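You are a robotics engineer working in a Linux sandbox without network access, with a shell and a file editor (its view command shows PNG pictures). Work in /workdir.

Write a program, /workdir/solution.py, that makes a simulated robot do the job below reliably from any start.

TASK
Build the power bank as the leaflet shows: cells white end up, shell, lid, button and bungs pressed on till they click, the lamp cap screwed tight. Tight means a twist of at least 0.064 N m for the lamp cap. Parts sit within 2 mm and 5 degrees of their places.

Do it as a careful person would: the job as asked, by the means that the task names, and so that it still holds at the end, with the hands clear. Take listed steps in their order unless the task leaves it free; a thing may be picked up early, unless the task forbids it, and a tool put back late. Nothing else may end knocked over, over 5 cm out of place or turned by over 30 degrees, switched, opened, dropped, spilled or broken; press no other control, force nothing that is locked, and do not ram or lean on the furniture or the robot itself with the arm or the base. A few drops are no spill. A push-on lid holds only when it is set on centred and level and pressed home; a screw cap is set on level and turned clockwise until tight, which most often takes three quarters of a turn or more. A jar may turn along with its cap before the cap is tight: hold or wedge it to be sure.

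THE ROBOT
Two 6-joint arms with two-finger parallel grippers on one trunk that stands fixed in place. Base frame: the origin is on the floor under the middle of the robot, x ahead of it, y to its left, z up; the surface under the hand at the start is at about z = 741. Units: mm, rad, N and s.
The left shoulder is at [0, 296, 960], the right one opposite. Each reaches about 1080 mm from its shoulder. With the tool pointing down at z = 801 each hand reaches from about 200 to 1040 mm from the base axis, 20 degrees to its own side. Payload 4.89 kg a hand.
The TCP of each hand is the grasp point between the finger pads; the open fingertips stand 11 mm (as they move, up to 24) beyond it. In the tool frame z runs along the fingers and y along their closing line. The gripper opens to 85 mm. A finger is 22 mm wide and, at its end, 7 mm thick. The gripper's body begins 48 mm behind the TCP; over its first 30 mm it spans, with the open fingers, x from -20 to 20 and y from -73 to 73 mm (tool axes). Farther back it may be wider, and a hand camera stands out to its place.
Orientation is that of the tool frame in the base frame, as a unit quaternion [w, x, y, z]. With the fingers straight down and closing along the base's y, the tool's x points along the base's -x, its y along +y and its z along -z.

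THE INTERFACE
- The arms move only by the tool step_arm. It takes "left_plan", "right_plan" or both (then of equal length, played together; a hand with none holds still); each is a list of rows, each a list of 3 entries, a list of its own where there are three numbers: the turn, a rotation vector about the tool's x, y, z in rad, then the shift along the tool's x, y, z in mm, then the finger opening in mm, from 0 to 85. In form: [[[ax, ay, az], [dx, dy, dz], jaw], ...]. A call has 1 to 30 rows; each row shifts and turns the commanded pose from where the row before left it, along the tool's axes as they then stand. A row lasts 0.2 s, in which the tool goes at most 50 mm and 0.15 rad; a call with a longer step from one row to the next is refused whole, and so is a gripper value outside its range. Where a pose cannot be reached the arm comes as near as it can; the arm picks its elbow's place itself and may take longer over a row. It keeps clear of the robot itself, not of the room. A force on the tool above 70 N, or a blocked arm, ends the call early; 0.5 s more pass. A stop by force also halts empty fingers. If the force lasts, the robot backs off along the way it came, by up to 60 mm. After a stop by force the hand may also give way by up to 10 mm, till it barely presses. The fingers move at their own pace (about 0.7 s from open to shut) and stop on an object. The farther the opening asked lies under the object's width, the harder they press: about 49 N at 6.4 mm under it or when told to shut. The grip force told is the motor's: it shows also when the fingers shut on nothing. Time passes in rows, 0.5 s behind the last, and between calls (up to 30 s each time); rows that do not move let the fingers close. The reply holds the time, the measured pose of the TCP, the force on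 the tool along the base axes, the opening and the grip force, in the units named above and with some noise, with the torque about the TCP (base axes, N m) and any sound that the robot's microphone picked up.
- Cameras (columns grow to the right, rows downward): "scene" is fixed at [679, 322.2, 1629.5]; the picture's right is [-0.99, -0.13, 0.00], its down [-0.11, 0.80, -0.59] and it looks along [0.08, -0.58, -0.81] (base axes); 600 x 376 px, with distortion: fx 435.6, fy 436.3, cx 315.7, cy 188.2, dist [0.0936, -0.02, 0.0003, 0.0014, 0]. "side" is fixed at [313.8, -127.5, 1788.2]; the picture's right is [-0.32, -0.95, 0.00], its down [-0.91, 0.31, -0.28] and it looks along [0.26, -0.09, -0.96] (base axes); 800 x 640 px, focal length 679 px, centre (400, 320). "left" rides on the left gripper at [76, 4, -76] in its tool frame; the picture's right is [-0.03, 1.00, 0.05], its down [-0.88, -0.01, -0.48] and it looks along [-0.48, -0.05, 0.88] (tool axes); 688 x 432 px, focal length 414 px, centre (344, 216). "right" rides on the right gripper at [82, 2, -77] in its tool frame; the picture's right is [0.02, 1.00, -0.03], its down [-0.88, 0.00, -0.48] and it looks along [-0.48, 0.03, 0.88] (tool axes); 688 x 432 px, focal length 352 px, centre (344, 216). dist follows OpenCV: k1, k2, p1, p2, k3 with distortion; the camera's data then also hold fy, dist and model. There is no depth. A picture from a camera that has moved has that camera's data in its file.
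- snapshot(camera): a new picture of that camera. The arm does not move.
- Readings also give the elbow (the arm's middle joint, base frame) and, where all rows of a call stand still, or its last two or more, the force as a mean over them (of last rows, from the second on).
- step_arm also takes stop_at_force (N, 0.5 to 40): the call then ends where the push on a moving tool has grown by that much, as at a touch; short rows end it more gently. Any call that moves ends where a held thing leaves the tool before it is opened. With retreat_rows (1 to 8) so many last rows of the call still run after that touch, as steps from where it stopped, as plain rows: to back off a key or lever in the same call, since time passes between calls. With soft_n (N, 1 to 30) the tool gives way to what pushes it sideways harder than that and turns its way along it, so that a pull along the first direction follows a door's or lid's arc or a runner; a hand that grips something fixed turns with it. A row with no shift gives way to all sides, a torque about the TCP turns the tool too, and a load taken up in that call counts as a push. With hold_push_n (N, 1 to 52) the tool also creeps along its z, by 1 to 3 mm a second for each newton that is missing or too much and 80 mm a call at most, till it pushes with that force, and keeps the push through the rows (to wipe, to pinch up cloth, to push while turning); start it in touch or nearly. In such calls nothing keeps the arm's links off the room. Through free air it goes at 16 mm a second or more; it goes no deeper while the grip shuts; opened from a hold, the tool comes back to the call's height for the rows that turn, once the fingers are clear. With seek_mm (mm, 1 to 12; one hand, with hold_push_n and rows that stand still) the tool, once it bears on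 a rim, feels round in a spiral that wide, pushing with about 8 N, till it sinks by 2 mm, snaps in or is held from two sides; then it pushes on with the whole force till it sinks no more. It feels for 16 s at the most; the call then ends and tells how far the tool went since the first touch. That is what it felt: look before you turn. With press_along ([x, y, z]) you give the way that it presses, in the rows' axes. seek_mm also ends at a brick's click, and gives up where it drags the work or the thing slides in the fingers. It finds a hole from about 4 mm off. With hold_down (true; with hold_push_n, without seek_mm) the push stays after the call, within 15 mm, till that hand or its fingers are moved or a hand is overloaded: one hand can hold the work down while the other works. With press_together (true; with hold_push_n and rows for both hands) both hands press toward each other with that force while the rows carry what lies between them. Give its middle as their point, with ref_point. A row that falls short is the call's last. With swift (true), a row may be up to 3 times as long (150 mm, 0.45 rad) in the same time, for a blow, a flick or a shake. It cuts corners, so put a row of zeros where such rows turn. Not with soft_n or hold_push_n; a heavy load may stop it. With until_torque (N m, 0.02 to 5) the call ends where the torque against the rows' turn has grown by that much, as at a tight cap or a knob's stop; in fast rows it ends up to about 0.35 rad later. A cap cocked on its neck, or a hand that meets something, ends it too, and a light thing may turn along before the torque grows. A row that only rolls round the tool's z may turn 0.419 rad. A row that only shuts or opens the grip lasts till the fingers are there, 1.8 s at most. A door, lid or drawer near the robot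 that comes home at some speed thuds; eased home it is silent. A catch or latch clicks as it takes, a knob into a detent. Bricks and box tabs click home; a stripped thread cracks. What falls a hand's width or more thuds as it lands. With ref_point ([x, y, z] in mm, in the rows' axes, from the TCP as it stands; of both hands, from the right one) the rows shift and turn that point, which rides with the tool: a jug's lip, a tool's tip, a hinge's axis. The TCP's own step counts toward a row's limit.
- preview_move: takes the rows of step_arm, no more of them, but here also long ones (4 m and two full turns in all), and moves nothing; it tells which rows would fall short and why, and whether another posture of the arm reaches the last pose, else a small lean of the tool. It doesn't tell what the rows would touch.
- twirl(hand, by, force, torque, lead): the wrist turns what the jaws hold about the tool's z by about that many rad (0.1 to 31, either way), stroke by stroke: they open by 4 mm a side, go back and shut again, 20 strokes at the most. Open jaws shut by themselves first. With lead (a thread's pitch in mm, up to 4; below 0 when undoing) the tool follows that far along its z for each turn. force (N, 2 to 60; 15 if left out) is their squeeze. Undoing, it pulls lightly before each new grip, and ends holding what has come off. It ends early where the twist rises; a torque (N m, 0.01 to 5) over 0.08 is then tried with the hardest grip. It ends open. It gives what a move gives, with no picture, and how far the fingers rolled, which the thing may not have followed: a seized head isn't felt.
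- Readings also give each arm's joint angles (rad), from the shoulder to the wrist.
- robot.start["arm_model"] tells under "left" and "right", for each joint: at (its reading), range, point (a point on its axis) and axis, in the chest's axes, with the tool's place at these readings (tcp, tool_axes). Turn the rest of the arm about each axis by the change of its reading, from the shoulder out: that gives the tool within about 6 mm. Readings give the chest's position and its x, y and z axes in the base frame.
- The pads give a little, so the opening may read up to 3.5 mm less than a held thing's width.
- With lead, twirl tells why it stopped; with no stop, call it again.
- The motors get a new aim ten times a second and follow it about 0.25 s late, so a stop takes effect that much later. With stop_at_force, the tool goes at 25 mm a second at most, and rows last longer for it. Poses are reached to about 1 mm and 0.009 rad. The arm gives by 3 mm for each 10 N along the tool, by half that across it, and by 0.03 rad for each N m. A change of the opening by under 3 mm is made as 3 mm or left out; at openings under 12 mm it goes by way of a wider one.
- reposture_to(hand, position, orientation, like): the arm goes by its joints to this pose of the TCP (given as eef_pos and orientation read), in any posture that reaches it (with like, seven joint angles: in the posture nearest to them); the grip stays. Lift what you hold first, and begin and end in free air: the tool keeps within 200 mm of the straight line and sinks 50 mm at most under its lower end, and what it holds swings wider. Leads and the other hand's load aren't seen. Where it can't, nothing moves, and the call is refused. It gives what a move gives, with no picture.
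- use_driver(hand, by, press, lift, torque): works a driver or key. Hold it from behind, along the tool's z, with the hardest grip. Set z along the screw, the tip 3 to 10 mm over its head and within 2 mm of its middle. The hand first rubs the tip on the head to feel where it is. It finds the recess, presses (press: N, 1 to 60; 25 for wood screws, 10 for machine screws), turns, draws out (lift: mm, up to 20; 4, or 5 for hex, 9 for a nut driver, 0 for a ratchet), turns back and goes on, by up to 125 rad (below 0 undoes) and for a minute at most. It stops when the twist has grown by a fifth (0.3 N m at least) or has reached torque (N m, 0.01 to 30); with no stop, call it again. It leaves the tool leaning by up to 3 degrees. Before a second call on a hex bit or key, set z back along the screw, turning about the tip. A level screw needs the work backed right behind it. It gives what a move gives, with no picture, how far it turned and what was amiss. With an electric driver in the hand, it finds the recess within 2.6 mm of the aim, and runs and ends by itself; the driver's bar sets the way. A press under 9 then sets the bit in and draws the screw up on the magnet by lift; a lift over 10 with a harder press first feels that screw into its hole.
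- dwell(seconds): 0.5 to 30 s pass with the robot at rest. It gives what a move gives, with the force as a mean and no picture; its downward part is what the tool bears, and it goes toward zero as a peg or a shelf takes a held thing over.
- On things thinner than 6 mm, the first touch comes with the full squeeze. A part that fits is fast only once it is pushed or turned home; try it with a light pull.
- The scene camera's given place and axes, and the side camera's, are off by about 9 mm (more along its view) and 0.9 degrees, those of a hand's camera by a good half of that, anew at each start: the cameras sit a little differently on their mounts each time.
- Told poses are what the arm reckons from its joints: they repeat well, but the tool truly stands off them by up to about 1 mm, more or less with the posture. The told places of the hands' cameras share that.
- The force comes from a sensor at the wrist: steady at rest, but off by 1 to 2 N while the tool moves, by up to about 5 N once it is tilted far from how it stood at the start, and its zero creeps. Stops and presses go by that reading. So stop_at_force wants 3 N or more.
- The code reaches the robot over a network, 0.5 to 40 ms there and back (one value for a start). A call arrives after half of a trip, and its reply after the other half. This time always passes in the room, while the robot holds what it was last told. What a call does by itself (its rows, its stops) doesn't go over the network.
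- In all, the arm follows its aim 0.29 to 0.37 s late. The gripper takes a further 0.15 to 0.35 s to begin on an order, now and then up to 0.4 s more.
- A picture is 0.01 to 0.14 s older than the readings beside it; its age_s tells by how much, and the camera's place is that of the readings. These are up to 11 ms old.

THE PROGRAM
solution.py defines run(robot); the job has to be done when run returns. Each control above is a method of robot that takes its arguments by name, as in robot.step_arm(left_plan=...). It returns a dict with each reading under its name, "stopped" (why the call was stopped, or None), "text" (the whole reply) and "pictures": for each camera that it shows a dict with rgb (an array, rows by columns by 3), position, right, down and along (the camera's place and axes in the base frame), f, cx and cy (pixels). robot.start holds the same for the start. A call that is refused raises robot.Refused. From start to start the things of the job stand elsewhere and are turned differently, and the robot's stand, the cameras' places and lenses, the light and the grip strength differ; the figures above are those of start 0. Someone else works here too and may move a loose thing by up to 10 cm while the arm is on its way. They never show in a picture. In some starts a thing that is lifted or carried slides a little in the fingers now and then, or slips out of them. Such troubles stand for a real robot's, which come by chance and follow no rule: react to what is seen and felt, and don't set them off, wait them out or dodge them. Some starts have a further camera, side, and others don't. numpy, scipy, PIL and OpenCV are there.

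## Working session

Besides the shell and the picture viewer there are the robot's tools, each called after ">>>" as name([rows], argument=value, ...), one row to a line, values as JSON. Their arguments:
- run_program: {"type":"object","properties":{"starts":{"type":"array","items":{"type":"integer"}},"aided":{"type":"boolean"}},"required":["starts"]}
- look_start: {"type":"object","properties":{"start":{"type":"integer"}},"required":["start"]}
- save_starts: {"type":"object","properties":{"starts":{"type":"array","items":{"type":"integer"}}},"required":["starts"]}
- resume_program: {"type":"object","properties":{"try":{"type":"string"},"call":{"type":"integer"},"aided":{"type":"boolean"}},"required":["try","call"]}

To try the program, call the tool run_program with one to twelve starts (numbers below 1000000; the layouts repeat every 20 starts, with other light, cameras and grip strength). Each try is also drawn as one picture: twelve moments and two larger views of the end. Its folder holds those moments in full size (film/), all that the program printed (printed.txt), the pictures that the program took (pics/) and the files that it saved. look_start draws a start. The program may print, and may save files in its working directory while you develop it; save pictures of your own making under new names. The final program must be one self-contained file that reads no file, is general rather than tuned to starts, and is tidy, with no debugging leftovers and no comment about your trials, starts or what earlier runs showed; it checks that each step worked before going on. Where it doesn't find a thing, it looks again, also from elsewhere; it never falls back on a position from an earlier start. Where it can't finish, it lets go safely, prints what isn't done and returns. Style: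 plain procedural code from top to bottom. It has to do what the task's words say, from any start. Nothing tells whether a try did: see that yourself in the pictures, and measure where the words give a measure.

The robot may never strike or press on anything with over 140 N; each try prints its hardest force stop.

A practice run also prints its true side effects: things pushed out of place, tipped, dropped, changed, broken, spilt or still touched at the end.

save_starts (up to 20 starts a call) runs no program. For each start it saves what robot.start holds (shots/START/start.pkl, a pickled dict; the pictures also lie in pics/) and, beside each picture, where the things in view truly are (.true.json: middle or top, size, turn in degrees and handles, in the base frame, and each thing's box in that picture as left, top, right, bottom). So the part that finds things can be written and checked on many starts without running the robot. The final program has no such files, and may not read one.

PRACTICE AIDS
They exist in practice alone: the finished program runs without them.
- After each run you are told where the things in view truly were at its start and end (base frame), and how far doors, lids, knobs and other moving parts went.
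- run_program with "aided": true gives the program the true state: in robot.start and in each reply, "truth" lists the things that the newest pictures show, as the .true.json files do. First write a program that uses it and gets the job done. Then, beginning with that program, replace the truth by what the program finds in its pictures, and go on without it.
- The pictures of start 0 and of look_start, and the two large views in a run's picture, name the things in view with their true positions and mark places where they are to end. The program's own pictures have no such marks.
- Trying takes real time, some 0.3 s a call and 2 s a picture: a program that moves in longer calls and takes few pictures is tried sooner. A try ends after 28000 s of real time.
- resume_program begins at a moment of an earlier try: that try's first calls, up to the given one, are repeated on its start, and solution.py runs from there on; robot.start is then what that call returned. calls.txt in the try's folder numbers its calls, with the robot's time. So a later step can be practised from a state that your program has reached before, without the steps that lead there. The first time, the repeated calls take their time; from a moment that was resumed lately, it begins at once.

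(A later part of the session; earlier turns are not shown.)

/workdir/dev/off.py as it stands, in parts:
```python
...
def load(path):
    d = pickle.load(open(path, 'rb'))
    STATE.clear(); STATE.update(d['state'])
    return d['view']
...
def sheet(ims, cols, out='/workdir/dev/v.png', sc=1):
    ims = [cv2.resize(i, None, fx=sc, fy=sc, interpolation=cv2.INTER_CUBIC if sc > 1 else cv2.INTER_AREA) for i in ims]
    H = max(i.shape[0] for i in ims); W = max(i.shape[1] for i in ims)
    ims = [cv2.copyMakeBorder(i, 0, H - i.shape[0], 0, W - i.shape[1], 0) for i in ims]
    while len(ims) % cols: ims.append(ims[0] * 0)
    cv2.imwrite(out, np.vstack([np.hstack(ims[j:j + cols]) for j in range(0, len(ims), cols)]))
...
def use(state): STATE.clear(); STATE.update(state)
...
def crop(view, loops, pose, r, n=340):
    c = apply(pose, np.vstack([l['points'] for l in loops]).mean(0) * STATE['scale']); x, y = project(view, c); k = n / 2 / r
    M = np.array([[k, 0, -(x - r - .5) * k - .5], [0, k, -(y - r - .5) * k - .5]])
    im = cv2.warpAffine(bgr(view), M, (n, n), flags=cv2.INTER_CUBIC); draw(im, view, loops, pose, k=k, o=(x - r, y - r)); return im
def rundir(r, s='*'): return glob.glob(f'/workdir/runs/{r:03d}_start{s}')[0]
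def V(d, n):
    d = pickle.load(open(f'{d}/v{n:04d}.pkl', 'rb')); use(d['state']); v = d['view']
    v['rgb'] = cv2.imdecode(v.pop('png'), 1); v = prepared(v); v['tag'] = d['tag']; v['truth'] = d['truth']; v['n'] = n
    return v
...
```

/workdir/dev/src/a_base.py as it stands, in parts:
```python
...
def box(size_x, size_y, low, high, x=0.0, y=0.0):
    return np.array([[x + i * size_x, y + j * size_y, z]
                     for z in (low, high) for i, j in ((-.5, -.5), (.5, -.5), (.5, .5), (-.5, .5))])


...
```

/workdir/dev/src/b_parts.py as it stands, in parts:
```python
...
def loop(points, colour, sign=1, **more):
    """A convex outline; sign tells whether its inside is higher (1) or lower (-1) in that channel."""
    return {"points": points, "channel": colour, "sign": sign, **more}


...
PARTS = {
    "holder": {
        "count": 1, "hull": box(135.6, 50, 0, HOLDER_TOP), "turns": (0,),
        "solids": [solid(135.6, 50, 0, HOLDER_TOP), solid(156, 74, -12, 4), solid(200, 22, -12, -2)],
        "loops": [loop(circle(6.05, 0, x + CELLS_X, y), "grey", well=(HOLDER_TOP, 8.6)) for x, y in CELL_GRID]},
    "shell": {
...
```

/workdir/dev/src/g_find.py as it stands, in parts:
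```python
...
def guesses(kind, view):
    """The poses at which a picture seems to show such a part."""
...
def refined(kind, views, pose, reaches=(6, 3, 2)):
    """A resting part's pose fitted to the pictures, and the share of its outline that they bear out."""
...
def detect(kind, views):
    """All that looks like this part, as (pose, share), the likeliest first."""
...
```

```bash
cd /workdir/dev; cat src/f_setup.py src/g_find.py src/h_grasp.py
```

```text
# ---------------------------------------------------------------- getting to know the bench

def heading_to(hand, point):
    out = point - STATE[hand]["base"]
    return np.arctan2(out[1], out[0])


def look_at(hand, target, yaw, tilt, distance, aside=0.0):
    """A picture of the target from that far and as near that side as reach and room allow, or None."""
    arm = STATE[hand]
    options = [(turn, lean) for turn in np.arange(-5, 6) * 0.25 for lean in np.arange(9) * 0.12]
    for turn, lean in sorted(options, key=lambda option: np.hypot(0.4 * option[0], option[1])):
        pose = spin(0, 0, yaw + turn) @ spin(0, tilt - lean, 0) @ DOWN
        pose[:3, 3] = target - apply(pose @ arm["mount"] @ arm["error"], [aside, -0.08 * distance, distance])
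        pose = raised(pose, 85.0)
        if room_gap(hand, pose, 85.0) > 12:
            travel(hand, pose, 85)
            return snap(hand)
    return None


def holder_in(view, z):
    """The holder's pose and scale as they seem on a level, or None."""
    grey = channel(view, "grey")
    deck = np.array([[x, y, HOLDER_TOP] for x in (47, 60) for y in (-12, 0, 12)]
                    + [[x, 0, HOLDER_TOP] for x in (-42, -17, 8)])
    found = []
    for pose, size, count in grids(spots(view, z, 6, 1), (0.84, 1.16))[:12]:
        for place in (pose, pose @ spin(0, 0, np.pi)):
            place = place @ shift(-CELLS_X * size, 0, 0)
            points = apply(place, deck * size)
            shade = sample(grey, project(view, points)).mean() / np.median(grey)
            if shade < 0.6 and shows(view, points).all():
                found.append((shade - 0.15 * count, place, size))
    return min(found, key=lambda item: item[0])[1:] if found else None


def set_bench(holder):
    """Takes the table's height and the bench's direction from the holder in its jig."""
    STATE["table"] = holder[2, 3] - 2.3 - 10 * STATE["scale"]
    STATE["bench"] = upright([*holder[:2, 3], STATE["table"]], yaw_of(holder) + (np.pi if holder[1, 0] > 0 else 0))
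    STATE["leaflet"] = STATE["bench"] @ shift(0, 175, 0) @ spin(1.12, 0, 0), (-320, 0, -150), (320, 330, 0)
    STATE["things"] = [{"kind": "holder", "pose": holder, "fitted": True}]


def calibrate(hand, thing):
    """Finds the error of the hand's camera from pictures of a thing from several sides.

    Returns the thing's pose as this arm reckons it and the kit's scale.
    """
    take_turn(hand)
    arm, kind, pose = STATE[hand], thing["kind"], thing["pose"]
    marks = np.array([[x + CELLS_X, y, 0] for x, y in CELL_GRID]) if kind == "holder" else middle_of(kind, STANDING)[None]
    middle = apply(pose, marks.mean(0))
    views, pixels = [], []
    for yaw, tilt, distance, aside in ((1.45, 0.5, 225, 0), (1.2, 0.0, 225, 0), (0, 0.1, 330, -110), (0, 0.1, 230, 70),
                                       (-1.2, 0.0, 225, 0), (-1.45, 0.5, 225, 0)):
        view = look_at(hand, middle, heading_to(hand, middle) + yaw, tilt, distance, aside)
        if view and kind == "holder":
            found = holder_in(view, pose[2, 3])
            seen = [apply(found[0], marks * found[1])] if found else []
        else:
            seen = [apply(other, marks) for other, _ in (detect(kind, [view]) if view else [])]
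        seen = [points for points in seen if length(points.mean(0) - middle) < 19]
        if seen:
            views.append(view)
            pixels.append(project(view, seen[0]))
    if len(views) < 4:
        raise Trouble(f"the {hand} camera saw the {kind} too seldom")
    growth = 0.1 if kind == "holder" else 0.0
    spread = np.array([20, 20, 20, 0.1, growth, 5, 5, 5, 0.01, 0.01, 0.01])

    def unpack(x):
        x = x * spread
        return (upright(middle + x[:3], x[3]) @ shift(*-middle) @ pose, STATE["scale"] + x[4],
                arm["error"] @ shift(*x[5:8]) @ spin(*x[8:]))

    def misses(x):
        place, size, error = unpack(x)
        points = apply(place, marks * (size if growth else 1))
        return np.concatenate([(project(view, points, view["told"] @ error) - seen).ravel()
                               for view, seen in zip(views, pixels)] + [2 * x])

    scale = STATE["scale"]
    pose, STATE["scale"], arm["error"] = unpack(least_squares(misses, np.zeros(11), loss="soft_l1").x)
    pose, share, size, off = fit(views, PARTS[kind]["loops"], pose, upright(middle, 0),
                                 [5, 5, 5, 0, 0, 0.05, growth / 2, 5, 5, 5, 0.02, 0.02, 0.02], (5, 3, 2, 1.5))
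    arm["error"], STATE["scale"] = arm["error"] @ off, scale
    if share < 0.6:
        raise Trouble(f"the {hand} camera's pictures of the {kind} do not agree")
    arm["calibrated"] = True
    return pose, size


def find_holder():
    """Finds the holder, and with it the kit's scale, the bench and the right camera's error."""
    for x, y, yaw in ((740, -170, 0), (660, -280, 0), (760, -20, 0.3), (560, -150, 0), (850, -250, 0)):
        view = look_at("right", np.array([x, y, STATE["table"]]), yaw, 0.2, 470)
        found = view and holder_in(view, STATE["table"] + 12)
        if found:
            set_bench(found[0])
            try:
                pose, STATE["scale"] = calibrate("right", STATE["things"][0])
                return set_bench(pose)
            except Trouble as trouble:
                print(trouble)
    raise Trouble("the cell holder was not found")


# ---------------------------------------------------------------- finding the parts

def hull_of(kind, pose=STANDING):
    return apply(pose, PARTS[kind]["hull"] * STATE["scale"])


def middle_of(kind, pose):
    corners = hull_of(kind)
    return apply(pose, (corners.min(0) + corners.max(0)) / 2)


def resting(kind, rest, point, yaw, lift=0.0):
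    """The pose of a part that lies in this way with its middle over a point of the table."""
    foot = min(0.0, hull_of(kind, rest)[:, 2].min())
    x, y, _ = middle_of(kind, rest)
    return upright([*point[:2], STATE["table"] + lift - foot], yaw) @ shift(-x, -y, 0) @ rest


def end_for_end(kind, pose):
    return pose @ shift(*2 * middle_of(kind, STANDING)) @ DOWN


def loose(kind):
    return [thing for thing in STATE["things"] if thing["kind"] == kind and not thing["fitted"]]


def fitted(kind):
    return [thing for thing in STATE["things"] if thing["kind"] == kind and thing["fitted"]]


def forget(thing):
    STATE["things"] = [other for other in STATE["things"] if other is not thing]


def things_gap(balls, things):
    """The least distance from the balls to these things."""
    least = 99.0
    for thing in things:
        local = apply(invert(thing["pose"]), balls[:, :3])
        if (length(local) - balls[:, 3]).min() < 125 + least:
            solids = np.array(PARTS[thing["kind"]]["solids"])[:, None] * STATE["scale"]
            outside = np.abs(local - solids[..., :3]) - solids[..., 3:6]
            beside = outside[..., :2] + solids[..., 6:]
            beside = length(np.maximum(beside, 0)) + np.minimum(beside.max(-1), 0) - solids[..., 6]
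            both = np.stack([beside, outside[..., 2]], -1)
            least = min(least, (length(np.maximum(both, 0)) + np.minimum(both.max(-1), 0) - balls[:, 3]).min())
    return least


def blob_guesses(kind, view):
    """Poses whose silhouettes cover a patch of the part's colour."""
    part = PARTS[kind]
    mask = cv2.morphologyEx(painted(view, part["colour"]).astype(np.uint8), cv2.MORPH_OPEN, np.ones((2, 2)))
    for contour in cv2.findContours(mask, cv2.RETR_EXTERNAL, cv2.CHAIN_APPROX_SIMPLE)[0]:
        blob = cv2.convexHull(contour).astype(np.float32) - 0.5
        area, (centre, _, _) = cv2.contourArea(blob), cv2.minAreaRect(blob)
        for rest in part["rests"] if area > 25 else []:
            start = on_level(view, centre, middle_of(kind, resting(kind, rest, (0, 0), 0))[2])

            def misfit(x):
                outline = silhouette(view, hull_of(kind, resting(kind, rest, start[:2] + x[:2], x[2] / 30)))
                common = cv2.intersectConvexConvex(blob, outline)[0]
                return 1 - common / (area + cv2.contourArea(outline) - common)

            first = min((np.array([0, 0, 30 * yaw]) for yaw in np.arange(0, np.pi, 0.2)), key=misfit)
            if misfit(first) < 0.62:
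                best = minimize(misfit, first, method="Nelder-Mead",
                                options={"initial_simplex": first + 3 * np.eye(4, 3), "xatol": .3, "fatol": .01})
                if best.fun < 0.45:
                    for turn in BOTH_WAYS if kind == "lid" else (0,):
                        yield resting(kind, rest, start[:2] + best.x[:2], best.x[2] / 30 + turn)


def guesses(kind, view):
    """The poses at which a picture seems to show such a part."""
    table, scale = STATE["table"], STATE["scale"]
    if "colour" in PARTS[kind]:
        yield from blob_guesses(kind, view)
    if kind == "cell":
        for point in spots(view, table + 2 + 64 * scale, 7 * scale, 1):
            pose = resting(kind, STANDING, point, 0, 2)
            if painted(view, "purple")[paint(view, hull_of(kind, pose)) > 0].mean() > 0.1:
                yield pose
    if kind == "board":
        for divider in (thing["pose"] for thing in loose("divider")):
            for side in (-1, 1):
                facing = yaw_of(divider) + (np.pi if side < 0 else 0)
                yield ranked([view], PARTS[kind]["loops"][:2], [
                    resting(kind, STANDING, apply(divider, [side * x * scale, y, 0]), facing + yaw, 4)
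                    for x in range(34, 52) for y in range(-6, 7) for yaw in (-0.1, 0, 0.1)])[0]
    if kind == "cap":
        for point in spots(view, table + 11 * scale, 13.5 * scale, 1)[:40]:
            yield resting(kind, STANDING, point, 0)
    if kind == "spacer":
        for pose, _, _ in grids(spots(view, table + 5 + 10 * scale, 5.4 * scale, -1), (0.93 * scale, 1.07 * scale))[:12:4]:
            yield resting(kind, STANDING, pose[:3, 3], yaw_of(pose), 5)


def upside_down(views, shell):
    """Whether the shell's large letters, which belong above the small ones, show below them."""
    rows = np.array([[[x, 27.5, side * z] for x in range(-44, 45)] for side in (1, -1) for z in (6, 8, 10, 12, 19)])
    middle, evidence = shell @ shift(*middle_of("shell", STANDING)), 0.0
    for view in views:
        source = apply(invert(middle), eye(view)[:3, 3])
        points = apply(middle, rows * [1, np.sign(source[1]), 1] * STATE["scale"])
        seen = shows(view, points).all(0)
        if abs(source[1]) > 30 + 0.35 * length(source) and seen.mean() > 0.5:
            shades = sample(view["rgb"], project(view, points))[:, seen, 0].mean(1).reshape(2, 5)
            above, below = shades[:, :4].mean(1) - shades[:, 4]
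            evidence += below - above
    return evidence > 5


def refined(kind, views, pose, reaches=(6, 3, 2)):
    """A resting part's pose fitted to the pictures, and the share of its outline that they bear out."""
    standing = tilt_of(pose) < 0.5
    lean = 0.04 if standing and kind in CARDS else 0
    lift = 4.0 if kind in ("spacer", "plate") else 2.0 if standing and kind == "cell" else 0.3
    turn = 0 if standing and PARTS[kind]["turns"] is ALL_ROUND else 0.15
    axes = upright(middle_of(kind, pose), yaw_of(pose))
    pose, share, _, _ = fit(views, PARTS[kind]["loops"], pose, axes, [6, 6, lift, 0, lean, turn], reaches)
    if kind == "shell" and upside_down(views, pose):
        pose = end_for_end(kind, pose)
    return pose, share


def detect(kind, views):
    """All that looks like this part, as (pose, share), the likeliest first."""
    found = []
    for view in views:
        for pose in guesses(kind, view):
            middle = middle_of(kind, pose)
            if on_bench(view, middle) and not any(length(middle - middle_of(kind, other)) < 9 and share > 0.75
                                            for other, share in found):
                pose, share = refined(kind, [view], pose)
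                if share > 0.5:
                    found.append(refined(kind, [v for v in views if v is view or shows(v, hull_of(kind, pose)).mean() > .6],
                                         pose, (5, 3, 2)))
    best = []
    for pose, share in sorted(found, key=lambda item: -item[1]):
        if share > 0.4 and all(length(middle_of(kind, pose) - middle_of(kind, other)) > 15 for other, _ in best):
            best.append((pose, share))
    return best


def on_bench(view, point):
    """Whether a point lies over the free table and not behind the leaflet, whose drawings look like parts."""
    x, y, _ = apply(invert(STATE["bench"]), point)
    leaflet, low, high = STATE["leaflet"]
    source, end = apply(invert(leaflet), [eye(view)[:3, 3], point])
    crossing = source + (end - source) * source[2] / (source[2] - end[2])
    drawn = end[2] < 0 < source[2] and low[0] < crossing[0] < high[0] and low[1] < crossing[1] < high[1]
    return not drawn and -600 < x < WALL_X and FRONT_Y < y < WALL_Y and (abs(x) > 70 * STATE["scale"] or abs(y) > 30)


def find_leaflet(views):
    """Narrows the room kept for the leaflet to where its edges show."""
    bench, edges = STATE["bench"], [loop(rectangle(420, 297, 0, 0, 148.5) / STATE["scale"], "grey")]
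    pose = ranked(views, edges, [bench @ upright([x, y, 0], yaw) @ spin(1.03, 0, 0) for y in range(160, 240, 3)
                                 for x in range(-150, 151, 4) for yaw in (-0.04, -0.02, 0, 0.02, 0.04)])[0]
    pose, share, _, _ = fit(views, edges, pose, upright(pose[:3, 3], yaw_of(pose)), [5, 5, 0, 0.03, 0, 0.03])
    if share > 0.35:
        grown = ranked(views, edges, [pose @ shift(x, 0, 0) @ np.diag([size, size, 1, 1]) for x in range(-40, 41, 2)
                                      for size in np.arange(0.88, 1.125, 0.01)])[0]
        size, pose[:3, 3] = length(grown[:3, 0]), grown[:3, 3]
        STATE["leaflet"] = pose, (-214 * size, -3, -150), (214 * size, 300 * size, 1)


def take_stock(kind, views, things):
    """Puts what the pictures show of this kind in the place of the given loose things."""
    for thing in things:
        forget(thing)
    for pose, share in detect(kind, views):
        middle = np.array([[*middle_of(kind, pose)[:2], STATE["table"] + z, 0] for z in (3, 8, 12, 30)])
        wanted = PARTS[kind]["count"] - len(fitted(kind)) - len(loose(kind))
        if things_gap(middle, STATE["things"]) > 1.5 and (wanted > 0 or wanted > -2 and share > 0.7):
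            STATE["things"].append({"kind": kind, "pose": pose, "share": share, "fitted": False})


def survey(hand, turn=0.0, nudge=0.0):
    """Looks the table over and lists the loose parts anew."""
    take_turn(hand)
    bench = STATE["bench"]
    views = [look_at(hand, apply(bench, [x + nudge, y + nudge / 2, 0]), yaw_of(bench) + np.pi / 2 + turn, 0.25, 440)
             for x, y in ((-310, -170), (-310, 150), (-30, 150), (250, 150), (250, -170), (-30, -170))]
    views = [view for view in views if view]
    if not turn:
        find_leaflet(views)
    STATE["things"] = [thing for thing in STATE["things"] if thing["fitted"]]
    for kind in PARTS:
        if len(fitted(kind)) < PARTS[kind]["count"]:
            take_stock(kind, views, [])


# ---------------------------------------------------------------- choosing a grip

def grip_of(hold):
    """The tool's pose in the part's frame."""
    scale = STATE["scale"]
    tool = DOWN @ spin(0, hold["tilt"], 0)
    pad = apply(tool, [[x, 0, tip_depth(hold["width"] * scale) - z] for x in range(-11, 12) for z in range(30)])
    lift = hold["low"] * scale - pad[:, 2].min()
    middle = pad[pad[:, 2] + lift <= hold["high"] * scale, 0].mean()
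    place = upright([*np.multiply(hold["point"], scale), lift], hold["yaw"])
    return invert(hold["frame"]) @ place @ shift(hold["aside"] - middle, 0, 0) @ tool


def hand_gap(tool, jaw, things):
    """The room in mm that the hand has to spare from the table and these things."""
    balls = moved_balls(tool, hand_balls(jaw))
    large = balls[:, 3] > 10
    balls[:, 3] += 3 * large
    return min((balls[:, 2] - balls[:, 3] - 20 * large).min() - STATE["table"] + 2.5, things_gap(balls, things))


def backed(tool, distance):
    return tool @ shift(0, 0, -distance)


def access(hand, kind, pose, hold, others):
    """The best way to have this hold on a part at this pose, as (cost, tool pose); the cost is infinite if there is none."""
    jaw, grip = hold["width"] * STATE["scale"] + hold["spare"], grip_of(hold)
    best = np.inf, None
    for turn in PARTS[kind]["turns"]:
        tool = pose @ spin(0, 0, turn) @ grip
        if tool[2, 2] > -0.4 or abs(tool[2, 1]) > 0.1:
            continue
        cost = 0.3 * abs(roll_of(hand, tool))
        room = min(room_gap(hand, place, jaw) for place in (tool, raised(backed(tool, LOOK_BACK), jaw)))
        if room > 5 and cost < best[0]:
            gap = min(hand_gap(backed(tool, back), jaw, others) for back in (0, 12, 25, 45))
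            own = hand_gap(tool, jaw, [{"kind": kind, "pose": pose}])
            cost += 0.2 * max(0, 20 - room) + 2 * max(0, 3 - gap) + 0.1 * max(0, 10 - gap)
            if min(gap, own) > 0.3 and cost < best[0]:
                best = cost, tool
    return best


def plan(thing, goals, fetching=False):
    """The best hand and hold to take a thing to one of the goals, or None."""
    kind, others = thing["kind"], [other for other in STATE["things"] if other is not thing]
    best = {"cost": np.inf}
    for hold in sorted(PARTS[kind]["holds"], key=lambda hold: hold["cost"]):
        for hand, extra in (("right", 0), ("left", 3 if fetching or kind in CARDS else np.inf)):
            cost = hold["cost"] + extra
            if cost < best["cost"] and (fetching or not hold["fetch"]):
                taking, take = access(hand, kind, thing["pose"], hold, others)
                for goal, far in goals:
                    if cost + taking + far < best["cost"]:
                        putting, put = access(hand, kind, goal, hold, others)
                        if cost + taking + far + putting < best["cost"]:
                            best = {"cost": cost + taking + far + putting, "hand": hand, "hold": hold, "take": take,
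                                    "goal": put @ invert(grip_of(hold))}
    return best if "hand" in best else None
```

```bash
cd /workdir/dev; cat src/i_carry.py src/j_build.py; cat hook.py off.py build.sh mkresume.py show.py
```

```text
# ---------------------------------------------------------------- picking up and setting down

def close_looks(hand, hover, jaw):
    """Two pictures of what lies before the hand at this pose: one from the side, then one from there."""
    high = backed(hover, (raised(hover, jaw) - hover)[2, 3] / -hover[2, 2])
    views = []
    for roll in sorted((1.3, -1.3, 0.7, -0.7), key=lambda roll: (-abs(roll), abs(roll_of(hand, hover) + roll))):
        side = raised(high @ spin(0, 0, roll), jaw)
        if not views and room_gap(hand, side, jaw) > 8:
            travel(hand, side, jaw)
            views.append(snap(hand))
    travel(hand, hover, jaw)
    return views + [snap(hand)]


def make_ready(hand, thing):
    take_turn(hand)
    if not STATE[hand]["calibrated"]:
        calibrate(hand, thing)


def pick_up(thing, way):
    """Takes a thing in the planned way, after a close look at it."""
    kind, hand, hold = thing["kind"], way["hand"], way["hold"]
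    width, grip = hold["width"] * STATE["scale"], invert(thing["pose"]) @ way["take"]
    views = close_looks(hand, backed(way["take"], LOOK_BACK), 85)
    pose, _ = refined(kind, views, thing["pose"], (10, 5, 3, 2))
    share = refined(kind, views[-1:], pose, (2,))[1]
    note(kind, hand, hold["tilt"], hold["aside"], "cost", way["cost"], "share", share, six(invert(thing["pose"]) @ pose), "z", pose[2, 3] - STATE["table"])
    take = pose @ grip
    if share < 0.35:
        take_stock(kind, views[-1:], [thing])
        raise Trouble(f"the {kind} is not where it was seen")
    thing["pose"] = pose
    if length(take[:3, 3] - way["take"][:3, 3]) > 5:
        raise Trouble(f"the {kind} lies otherwise than it seemed")
    set_jaw(hand, width + hold["spare"])
    settle(hand, backed(take, 30))
    if glide(hand, take, 4, stop_at_force=6):
        raise Trouble(f"the fingers met something at the {kind}")
    set_jaw(hand, width - hold["squeeze"])
    note("grip", opening(hand) - width, STATE["reply"][hand + "_force"])
    least = (width + STATE[hand]["jaw"]) / 2
    if not max(least, width - 3.5) < opening(hand) < width + 2.5:
        set_jaw(hand, width + hold["spare"])
        raise Trouble(f"the fingers did not get the {kind}")
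    snap(hand)
    miss = invert(told(hand)) @ take
    STATE[hand]["load"] = {
        "kind": kind, "hold": hold, "least": least,
        "balls": np.column_stack([hull_of(kind), np.full(len(hull_of(kind)), 2.0)]),
        "grip": shift(miss[0, 3], 0, miss[2, 3]) @ spin(0, rotation_vector(miss)[1], 0) @ invert(grip_of(hold))}
    forget(thing)
    glide(hand, shift(0, 0, 25) @ take, 5)


def look_in_hand(hand):
    """Measures how the load sits in the fingers."""
    load = STATE[hand]["load"]
    view = {**snap(hand), "told": STATE[hand]["mount"]}
    loops = PARTS[load["kind"]].get("held", PARTS[load["kind"]]["loops"])
    pads = shift(0, 0, tip_depth(opening(hand)) - 8)
    grip = ranked([view], loops, [pads @ shift(x, 0, 0) @ spin(0, turn, 0) @ invert(pads) @ load["grip"]
                                  for x in np.arange(-2, 2.1, 0.5) for turn in np.arange(-0.06, 0.061, 0.01)])[0]
    grip, share, _, _ = fit([view], loops, grip, pads, [2, 0.3, 0, 0.003, 0.05, 0.003], (4, 2, 2))
    free, share2, _, _ = fit([view], loops, grip, pads, [3, 0.3, 3, 0.003, 0.05, 0.003], (12, 6, 3, 2))
    note("in hand", share, (grip - load["grip"])[:3, 3], "free", share2, (free - load["grip"])[:3, 3], six(free @ invert(load["grip"]))[4])
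    if load["kind"] in CARDS:
        load["grip"] = grip
    if length((free - load["grip"])[:3, 3]) > 2.2 and share2 > 0.6:
        load["grip"] = free


def holding_at(hand, pose):
    """The tool's pose that brings the load to this pose."""
    return pose @ invert(STATE[hand]["load"]["grip"])


def let_go(hand):
    """Opens the fingers and draws them off the load. Returns where that was left."""
    load, tool = STATE[hand]["load"], told(hand)
    STATE[hand]["load"] = None
    set_jaw(hand, load["hold"]["width"] * STATE["scale"] + load["hold"]["spare"] - 2)
    glide(hand, backed(STATE[hand]["aim"], 45), 9)
    return tool @ load["grip"]


def free_places(kind, rests):
    """Poses for the part where a fresh picture shows bare table before the holder, each with a cost."""
    take_turn("right")
    bench, radius = STATE["bench"], length(np.ptp(hull_of(kind), axis=0)[:2]) / 2 + 25
    view = look_at("right", apply(bench, [-60, -210, 0]), yaw_of(bench) + np.pi / 2, 0.25, 440)
    image = np.log(cv2.GaussianBlur(view["rgb"], (0, 0), 1.2) + 25)
    edges = cv2.morphologyEx(image, cv2.MORPH_GRADIENT, np.ones((3, 3))).max(2) > 0.06
    places = []
    for x in range(-300, 201, 25):
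        for y in range(-280, -119, 20):
            ring = apply(bench, circle(radius, 0, x, y))
            if shows(view, ring).all() and things_gap(np.array([[*ring.mean(0), radius]]), STATE["things"]) > 5:
                places.append((200 * edges[paint(view, ring) > 0].mean() + np.hypot(x + 80, y + 200) / 200, x, y))
    note("free", np.array(sorted(places)[:3]).ravel())
    yaws = (0,) if PARTS[kind]["turns"] is ALL_ROUND else np.arange(12) * np.pi / 6
    return [(resting(kind, rest, apply(bench, [x, y, 0]), yaw), cost + extra)
            for rest, extra in rests for cost, x, y in sorted(places)[:12:3] for yaw in yaws]


def set_down(hand, goal):
    """Lowers the load till it stands on the table and lets go."""
    kind = STATE[hand]["load"]["kind"]
    travel(hand, holding_at(hand, shift(0, 0, 50) @ goal))
    look_in_hand(hand)
    settle(hand, holding_at(hand, shift(0, 0, 8) @ goal), 10)
    glide(hand, holding_at(hand, shift(0, 0, -6) @ goal), 1, stop_at_force=4)
    pose = let_go(hand)
    note("set down", six(invert(goal) @ pose))
    STATE["things"].append({"kind": kind, "pose": goal, "fitted": False, "fetched": True})


def fetch(thing):
    """Brings a thing to a free place, upright if that can be done."""
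    kind, pose = thing["kind"], thing["pose"]
    rests = [(STANDING, 0)] + ([(PARTS[kind]["rests"][-1], 15)] if tilt_of(pose) > 0.5 else [])
    way = plan(thing, free_places(kind, rests), fetching=True)
    if way is None:
        raise Trouble(f"no hand gets at the {kind}")
    make_ready(way["hand"], thing)
    pick_up(thing, way)
    set_down(way["hand"], way["goal"])


# ---------------------------------------------------------------- building

def goal_of(step):
    """Where the step's part belongs: on its base as that was seen, squared with the holder."""
    base, holder = fitted(step["base"])[0]["pose"], fitted("holder")[0]["pose"]
    return upright(base[:3, 3], yaw_of(holder)) @ shift(*np.multiply(step["place"], STATE["scale"]))


def left_reckoning(hover):
    """How far off the right arm's reckoning the left arm finds the work."""
    cell = fitted("cell")[-1]["pose"]
    views = close_looks("left", hover, 85)
    pose, share, _, _ = fit(views, PARTS["cell"]["loops"][1:], cell, cell, [3, 3, 3], (9, 4, 2))
    note("left", share, (pose - cell)[:3, 3])
    if share < 0.6:
        raise Trouble("the left camera does not make out the cells")
    return pose @ invert(cell)


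def height_over(hand, goal):
    return ((told(hand) @ STATE[hand]["load"]["grip"])[2, 3] - goal[2, 3]) / STATE["scale"]


def press(hand, forces):
    """Pushes straight down, harder and harder. Tells whether it clicked."""
    for force in forces:
        aim = STATE[hand]["aim"]
        follow(hand, [aim] * 6, hold_push_n=force, press_along=(-aim[2, :3]).tolist())
        note("press", force, STATE["reply"][hand + "_force"], STATE["reply"].get("heard"))
        if clicked():
            return True
    return False


def clicked():
    return any(word in str(STATE["reply"].get("heard")) for word in ("snap", "click"))


def insert(hand, step, goal):
    """Lowers the load into its place, feeling round for it if it stands up on something."""
    entry = step["entry"] * STATE["scale"] + 3
    travel(hand, holding_at(hand, shift(0, 0, entry + 30) @ goal))
    for x, y in ((0, 0), (0, 0), (1.2, 0), (-1.2, 0), (0, 1.2), (0, -1.2), (2.4, 0), (-2.4, 0)):
        look_in_hand(hand)
        put = holding_at(hand, goal)
        put = shift(*(x * np.cross(put[:3, 1], [0, 0, -1]) + y * put[:3, 1])) @ put
        settle(hand, shift(0, 0, entry) @ put, 8)
        glide(hand, shift(0, 0, -3 - step["push"] / 3) @ put, 1.2, stop_at_force=step["push"])
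        note("down", x, y, height_over(hand, goal), STATE["reply"].get("heard"))
        if height_over(hand, goal) < step["seated"]:
            if step["finish"] != "click" or clicked() or press(hand, (15, 25, 35, 45)):
                note("in", height_over(hand, goal))
                return
        glide(hand, shift(0, 0, entry + 10) @ put, 5)
    raise Trouble(f"the {step['kind']} does not go in")


def screw(hand):
    """Turns the cap till the wrist feels it tight."""
    for _ in range(3):
        STATE["reply"] = STATE["robot"].twirl(hand=hand, by=15.0, force=25, torque=0.16, lead=1.0)
        resync(hand)
        note("twirl", STATE["reply"]["fingers rolled"], STATE["reply"]["stopped"])
        if STATE["reply"]["stopped"]:
            return
    raise Trouble("the cap does not get tight")


def inspect(hand, kind, goal):
    """Looks whether the part sits at its goal. Returns its pose as seen."""
    views = close_looks(hand, backed(STATE[hand]["aim"], 25), 85)
    loops = PARTS[kind].get("held", PARTS[kind]["loops"])[kind == "cell":]
    if kind in CARDS:
        start = ranked(views, loops, [goal @ spin(0, lean, 0) for lean in np.arange(-0.07, 0.071, 0.005)])[0]
        pose, share, _, _ = fit(views, loops, start, goal, [0.3, 1, 2, 0, 0.03, 0.02])
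    else:
        pose, share, _, _ = fit(views, loops, goal, goal, [2, 2, 2, 0, 0, 0.03])
    note("SEEN", kind, share, six(invert(goal) @ pose))
    return pose


def choose(kind, goal):
    """The loose part that is best to take, and the way to take it straight to the goal, if there is one."""
    for turn, nudge in ((0.5, 40), (-0.5, -40), (1.2, 0)):
        if not loose(kind):
            survey("right", turn, nudge)
    if not loose(kind):
        raise Trouble(f"no loose {kind} is to be seen")
    options = [(plan(thing, [(goal, 0)]), thing) for thing in loose(kind)]
    way, thing = min(options, key=lambda option: option[0]["cost"] if option[0] else np.inf)
    return thing, way


def fit_part(step):
    """One go at a step. Tells whether the part is now in place, not just brought nearer."""
    kind = step["kind"]
    thing, way = choose(kind, goal_of(step))
    if way is None or way["cost"] > 7 and kind not in CARDS and not thing.get("fetched"):
        fetch(thing)
        return False
    hand, offset = way["hand"], np.eye(4)
    make_ready(hand, thing)
    if hand == "left":
        offset = left_reckoning(backed(way["goal"] @ grip_of(way["hold"]), LOOK_BACK))
    pick_up(thing, way)
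    insert(hand, step, offset @ way["goal"])
    if step["finish"] == "screw":
        screw(hand)
    let_go(hand)
    pose = invert(offset) @ inspect(hand, kind, offset @ way["goal"])
    pose[2, 3] = way["goal"][2, 3]
    STATE["things"].append({"kind": kind, "pose": pose, "fitted": True})
    return True


def clear_hands():
    """Puts down what a hand still holds, and draws the hands up."""
    for hand in OTHER:
        arm = STATE[hand]
        if arm["load"]:
            glide(hand, raised(arm["aim"], arm["jaw"], load_balls(hand)), 10)
            raise RuntimeError("holding")
        elif raised(arm["aim"], 85)[2, 3] > arm["aim"][2, 3] + 1:
            glide(hand, backed(arm["aim"], 45), 9)


def carry_out(step):
    for _ in range(7):
        try:
            if fit_part(step):
                return
        except Trouble as trouble:
            print(trouble)
            note("TROUBLE", trouble, STATE["reply"]["stopped"], STATE["reply"].get("heard"))
            mark()
            clear_hands()
    raise Trouble(f"the {step['kind']} could not be fitted")


def build():
    try:
        for step in STEPS[sum(thing["fitted"] for thing in STATE["things"]) - 1:]:
            mark()
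            carry_out(step)
    except Trouble as trouble:
        print("not done:", trouble)
    for hand in OTHER:
        park(hand)


def run(robot):
    STATE.update(robot=robot, reply=robot.start, table=741.0, scale=1.0)
    for hand in OTHER:
        STATE[hand] = read_arm(robot.start, hand)
        note_parked(hand)
    for hand in OTHER:
        park(hand)
    find_holder()
    survey("right")
    note({k: len(loose(k)) for k in PARTS if len(loose(k)) != PARTS[k]["count"]}, STATE["scale"], STATE["table"])
    build()


import pickle as _pickle, time as _time
np.set_printoptions(precision=2, suppress=True, linewidth=160)
_C = {"call": 0, "truth": None}
class _Spy:
    def __init__(self, robot):
        self._robot, self.start, self.Refused = robot, robot.start, robot.Refused
    def __getattr__(self, name):
        def call(**k):
            r = getattr(self._robot, name)(**k)
            _C["call"] += 1
            _C["truth"] = r.get("truth")
            if name == "snapshot":
                _C["raw"] = r["pictures"][k["camera"]]["rgb"]
            else:
                with open("log.txt", "a") as f:
                    h = "left" if "left_plan" in k or k.get("hand") == "left" else "right"
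                    extra = [l for l in r["text"].split("\n") if not l.startswith(("time_s", "left_", "right_", "chest")) and "joints allow" not in l]
                    print(_C["call"], name[:5], h[0], {a: b for a, b in k.items() if "plan" not in a} or "", r["time_s"], r[h + "_eef_pos"], "F", r[h + "_force"], "M", r[h + "_moment"], "o", r[h + "_opening"], r[h + "_grasp_force"], " | ".join(extra), file=f)
            return r
        return call
def _state():
    state = {k: v for k, v in STATE.items() if k not in ("robot", "reply")}
    state["reply"] = {k: v for k, v in STATE["reply"].items() if k not in ("pictures", "arm_model")}
    for h in ("left", "right"):
        if state[h]["load"]:
            state[h] = {**state[h], "load": {k: v for k, v in state[h]["load"].items() if k != "view"}}
    return state
_snap = snap
def snap(hand):
    view = _snap(hand)
    raw = {k: view[k] for k in ("hand", "told", "f", "centre", "jaw")}
    raw["png"] = cv2.imencode(".png", _C["raw"])[1]
    import inspect as _i
    tag = "/".join(f.function for f in _i.stack(0)[1:4])
    _pickle.dump({"view": raw, "state": _state(), "truth": _C["truth"], "tag": tag}, open("v%04d.pkl" % _C["call"], "wb"))
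    return view
def mark(name=""):
    _pickle.dump(_state(), open("s%04d.pkl" % _C["call"], "wb"))
def note(*a):
    with open("notes.txt", "a") as f:
        print(_C["call"], *[round(float(x), 2) if isinstance(x, (float, np.floating)) else x for x in a], file=f)
def six(pose):
    return np.r_[pose[:3, 3], np.degrees(rotation_vector(pose))].round(1)
_run = run
def run(robot):
    spy = _Spy(robot)
    if "_RESUME" in globals():
        _C["call"] = _RESUME[0]
        STATE.update(_pickle.loads(_RESUME[1]), robot=spy)
        if "right_eef_pos" in robot.start:
            STATE["reply"] = robot.start
        for h in ("left", "right"):
            STATE[h].setdefault("sent", STATE[h]["aim"]); STATE[h].setdefault("trim", np.eye(4))
            if "parked" not in STATE[h]:
                a = STATE[h]["aim"]; STATE[h]["aim"] = rolled_pose(h, np.array([370, 450 if h == "left" else -170, 1230.0]), np.array([0, 0, -1.0]), 0); note_parked(h); STATE[h]["aim"] = a
        return globals().get("resumed", build)()
    return _run(spy)
import glob, pickle, sys, os, time
exec(''.join(open(f).read() for f in sorted(glob.glob('/workdir/dev/src/*.py'))))
np.set_printoptions(precision=2, suppress=True, linewidth=160)
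def load(path):
    d = pickle.load(open(path, 'rb'))
    STATE.clear(); STATE.update(d['state'])
    return d['view']
def bgr(view): return np.ascontiguousarray(view['rgb'][..., ::-1])
def sheet(ims, cols, out='/workdir/dev/v.png', sc=1):
    ims = [cv2.resize(i, None, fx=sc, fy=sc, interpolation=cv2.INTER_CUBIC if sc > 1 else cv2.INTER_AREA) for i in ims]
    H = max(i.shape[0] for i in ims); W = max(i.shape[1] for i in ims)
    ims = [cv2.copyMakeBorder(i, 0, H - i.shape[0], 0, W - i.shape[1], 0) for i in ims]
    while len(ims) % cols: ims.append(ims[0] * 0)
    cv2.imwrite(out, np.vstack([np.hstack(ims[j:j + cols]) for j in range(0, len(ims), cols)]))
TRUTH = pickle.load(open('/workdir/dev/truth.pkl', 'rb'))
def folder(s): return glob.glob(f'/workdir/runs/0[01][901]_start{s}')[-1]
def views(s, tag=None):
    out = []
    for f in sorted(glob.glob(folder(s) + '/v*.pkl')):
        d = pickle.load(open(f, 'rb'))
        t = d['state'].get('tag') or 'calib'
        if tag is None or t == tag:
            out.append((t, d['view'], d['state']))
    return out
def use(state): STATE.clear(); STATE.update(state)
def views(s, tag=None):
    out = []; white = {}
    for f in sorted(glob.glob(folder(s) + '/v*.pkl')):
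        d = pickle.load(open(f, 'rb'))
        t = d['state'].get('tag') or 'calib'
        h = d['view']['hand']
        if h not in white or tag is None or t == tag or (not isinstance(tag, str) and t in tag):
            use(d['state'])
            if h in white: STATE[h]['white'] = white[h]
            v = prepared(d['view']); white[h] = STATE[h]['white']
            if tag is None or t == tag or (not isinstance(tag, str) and t in tag):
                out.append((t, v, d['state']))
    return out
def bgr(view): return np.ascontiguousarray(np.clip(view['rgb'][..., ::-1], 0, 255).astype(np.uint8))
NAMES = {'purple cell': 'cell', 'fibre divider': 'divider', 'charging board': 'board', 'cell spacer': 'spacer', 'contact plate': 'plate', 'case shell': 'shell', 'case lid': 'lid', 'lamp cap': 'cap', 'button cap': 'button'}
def tpose(t):
    c = t['centre']; return upright([c[0], c[1], t['foot_top_z'][0]], np.radians(t['yaw']))
def draw(im, view, loops, pose, col=(0, 0, 255), k=1, o=(0, 0)):
    for pts, n, l in outline_samples(view, eye(view), pose, STATE['scale'], loops):
        for p in (project(view, apply(pose, pts * STATE['scale'])) - o + .5) * k - .5:
            cv2.circle(im, (int(p[0] * 8), int(p[1] * 8)), 8, col, -1, cv2.LINE_AA, 3)
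def crop(view, loops, pose, r, n=340):
    c = apply(pose, np.vstack([l['points'] for l in loops]).mean(0) * STATE['scale']); x, y = project(view, c); k = n / 2 / r
    M = np.array([[k, 0, -(x - r - .5) * k - .5], [0, k, -(y - r - .5) * k - .5]])
    im = cv2.warpAffine(bgr(view), M, (n, n), flags=cv2.INTER_CUBIC); draw(im, view, loops, pose, k=k, o=(x - r, y - r)); return im
def rundir(r, s='*'): return glob.glob(f'/workdir/runs/{r:03d}_start{s}')[0]
def V(d, n):
    d = pickle.load(open(f'{d}/v{n:04d}.pkl', 'rb')); use(d['state']); v = d['view']
    v['rgb'] = cv2.imdecode(v.pop('png'), 1); v = prepared(v); v['tag'] = d['tag']; v['truth'] = d['truth']; v['n'] = n
    return v
def nums(d): return [int(f[-8:-4]) for f in sorted(glob.glob(d + '/v????.pkl'))]
def six(pose): return np.r_[pose[:3, 3], np.degrees(rotation_vector(pose))].round(1)
def note(*a): print(*a)
def label(im, t): cv2.putText(im, str(t), (4, 14), 0, .5, (0, 255, 255)); return im
#!/bin/bash
# build.sh [extra files...] : solution.py = src/*.py + extras
cd /workdir/dev; cat src/*.py "$@" > ../solution.py; python3 -m py_compile ../solution.py && rm -rf ../__pycache__
import sys,glob
d=glob.glob(f'/workdir/runs/{int(sys.argv[1]):03d}_start'+(sys.argv[3] if len(sys.argv)>3 else '*'))[0]; n=int(sys.argv[2])
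open('/workdir/dev/resume.py','w').write('\n_RESUME = (%d, %r)\n'%(n,open(f'{d}/s{n:04d}.pkl','rb').read()))
# show.py run start cols scale n1 n2 ...
exec(open('/workdir/dev/off.py').read())
d=rundir(int(sys.argv[1]),sys.argv[2]); ns=[int(a) for a in sys.argv[5:]]
ims=[label(bgr(V(d,n)),n) for n in ns]; sheet(ims,int(sys.argv[3]),sc=float(sys.argv[4]))
```

```bash
cd /workdir/runs; tail -22 024_start42/notes.txt | cut -c1-200; for s in 42 44 54 57; do head -1 024_start$s/notes.txt; done; ls 024_start42 | head -30 | tr '\n' ' '; tail -2 024_start42/calls.txt; nproc
```

```text
205 down 0 0 -0.01 None
205 in -0.01
211 SEEN cell 1.0 [ 0.2  0.1  0.3  0.   0.  -0. ]
215 cell right 0 5.5 cost 1.78 share 0.85 [1.9 0.2 1.1 0.  0.  0. ] z 4.31
220 grip -0.11 [0.3, 0.3, 0.6]
224 in hand 0.78 [ 1.02 -0.02 -0.  ] free 0.93 [ 0.31 -0.17  1.9 ] 0.8
233 down 0 0 0.86 None
233 in 0.86
239 SEEN cell 1.0 [ 0.3 -0.3  0.1  0.   0.   0. ]
243 divider right 0 0 cost 1.05 share 0.88 [ 4.9 -2.   3.1  0.  -4.9 -0.1] z 3.36
248 grip -0.19 [-0.2, 1.0, 0.5]
252 in hand 1.0 [ 3.02  0.18 -0.1 ] free 1.0 [2.41 0.08 1.18] 3.8
259 down 0 0 -0.95 None
259 in -0.95
265 SEEN divider 0.8 [-0.  -0.3 -0.2 -0.  -0.3 -0.2]
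301 TROUBLE no loose board is to be seen None None
337 TROUBLE no loose board is to be seen None None
373 TROUBLE no loose board is to be seen None None
409 TROUBLE no loose board is to be seen None None
445 TROUBLE no loose board is to be seen None None
481 TROUBLE no loose board is to be seen None None
517 TROUBLE no loose board is to be seen None None
28 {'holder': 0, 'board': 0} 0.98 740.12
28 {'holder': 0, 'board': 0} 1.02 731.83
28 {'holder': 0, 'board': 0} 0.99 750.21
28 {'holder': 0, 'board': 0} 0.93 738.8
calls.txt film film.png log.txt notes.txt pics printed.txt s0028.pkl s0053.pkl s0086.pkl s0111.pkl s0139.pkl s0161.pkl s0191.pkl s0211.pkl s0239.pkl s0265.pkl s0301.pkl s0337.pkl s0373.pkl s0409.pkl s0445.pkl s0481.pkl s0517.pkl solution.py v0004.pkl v0006.pkl v0008.pkl v0010.pkl v0012.pkl 517 905.9 s snapshot
518 912.8 s step_arm
2
```

```bash
cd /workdir/dev; ls ../runs/024_start42/v00[0-3]*.pkl | xargs -n1 basename | tr '\n' ' '; python3 show.py 24 42 3 0.75 18 20 22 24 26 28 241 243 265
```

```text
v0004.pkl v0006.pkl v0008.pkl v0010.pkl v0012.pkl v0014.pkl v0016.pkl v0018.pkl v0020.pkl v0022.pkl v0024.pkl v0026.pkl v0028.pkl v0030.pkl v0032.pkl v0037.pkl 
```

View /workdir/dev/v.png

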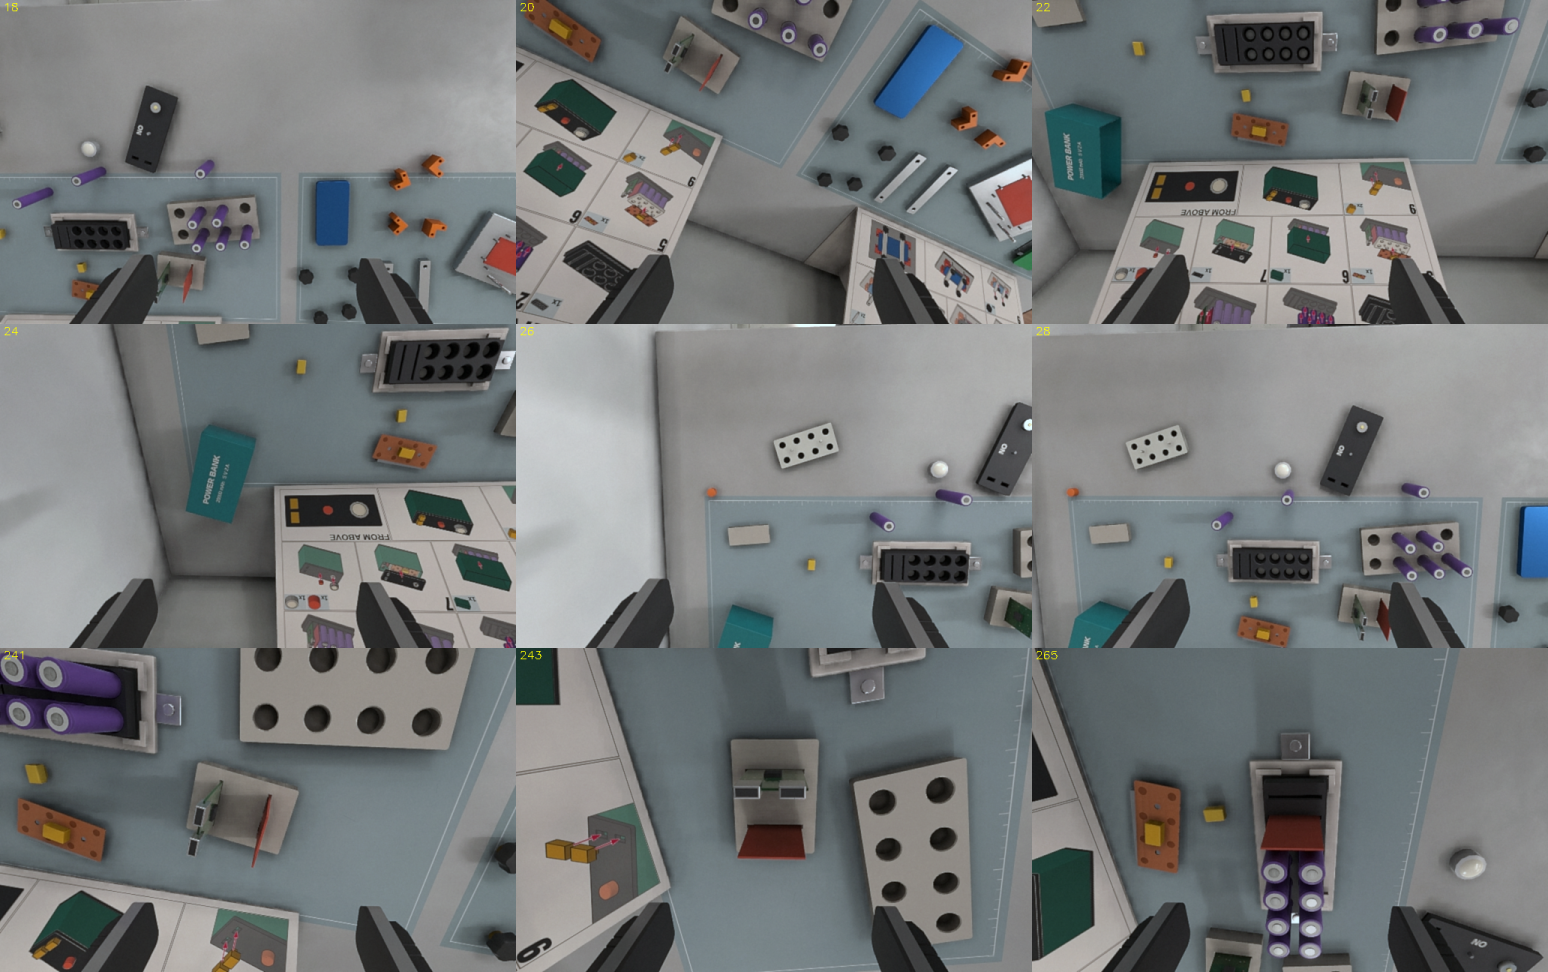

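```bash
cd /workdir/dev; cat > b1.py <<'E'
exec(open('/workdir/dev/off.py').read())
ims=[]
for s in (42,44,54,57):
    d=rundir(24,s); vs=[V(d,n) for n in (18,20,22,24,26,28)]
    use(pickle.load(open(d+'/s0028.pkl','rb')))
    L=PARTS['board']['loops']; L0=L
    for name,loops in (('all',L),('ports',L[:2])):
        PARTS['board']['loops']=loops
        print(s,name,[round(refined('board',[v],p)[1],2) for v in vs for p in guesses('board',v)])
    f=detect('board',vs); PARTS['board']['loops']=L0
    for v in vs:
        ims.append(crop(v,[loop(box(1.6, 41.6, 0, 65), "green", round=2)][:1],f[0][0],45,250))
sheet(ims,6)
E
python3 b1.py
```

```text
42 all [np.float64(0.41), 0.0, np.float64(0.16), np.float64(0.42), 0.0, np.float64(0.5), np.float64(0.5), np.float64(0.33), 0.0, np.float64(0.34), np.float64(0.33), 0.0, 0.0, np.float64(0.81), 0.0, np.float64(0.37), 0.0]
42 ports [0.0, 0.0, 0.0, np.float64(1.0), 0.0, 0.0, 0.0, np.float64(1.0), 0.0, 0.0, 0.0, 0.0, 0.0, 0.0, 0.0, np.float64(1.0), 0.0]
44 all [np.float64(0.42), 0.0, np.float64(0.46), 0.0, np.float64(0.27), 0.0, 0.0, 0.0, 0.0, 0.0, np.float64(0.42), np.float64(0.14)]
44 ports [np.float64(1.0), 0.0, np.float64(1.0), np.float64(0.33), np.float64(1.0), 0.0, 0.0, 0.0, 0.0, 0.0, np.float64(1.0), 0.0]
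54 all [0.0, 0.0, np.float64(0.31), 0.0, np.float64(0.18), 0.0, np.float64(0.23), 0.0, 0.0, 0.0, 0.0, 0.0]
54 ports [0.0, 0.0, np.float64(1.0), 0.0, np.float64(0.79), 0.0, np.float64(0.46), 0.0, 0.0, 0.0, 0.0, 0.0]
57 all [0.0, 0.0, np.float64(0.53), 0.0, np.float64(0.27), 0.0, np.float64(0.52), 0.0, 0.0, 0.0, 0.0, 0.0]
57 ports [0.0, 0.0, np.float64(1.0), np.float64(0.33), np.float64(1.0), 0.0, np.float64(1.0), 0.0, 0.0, 0.0, 0.0, 0.0]
```

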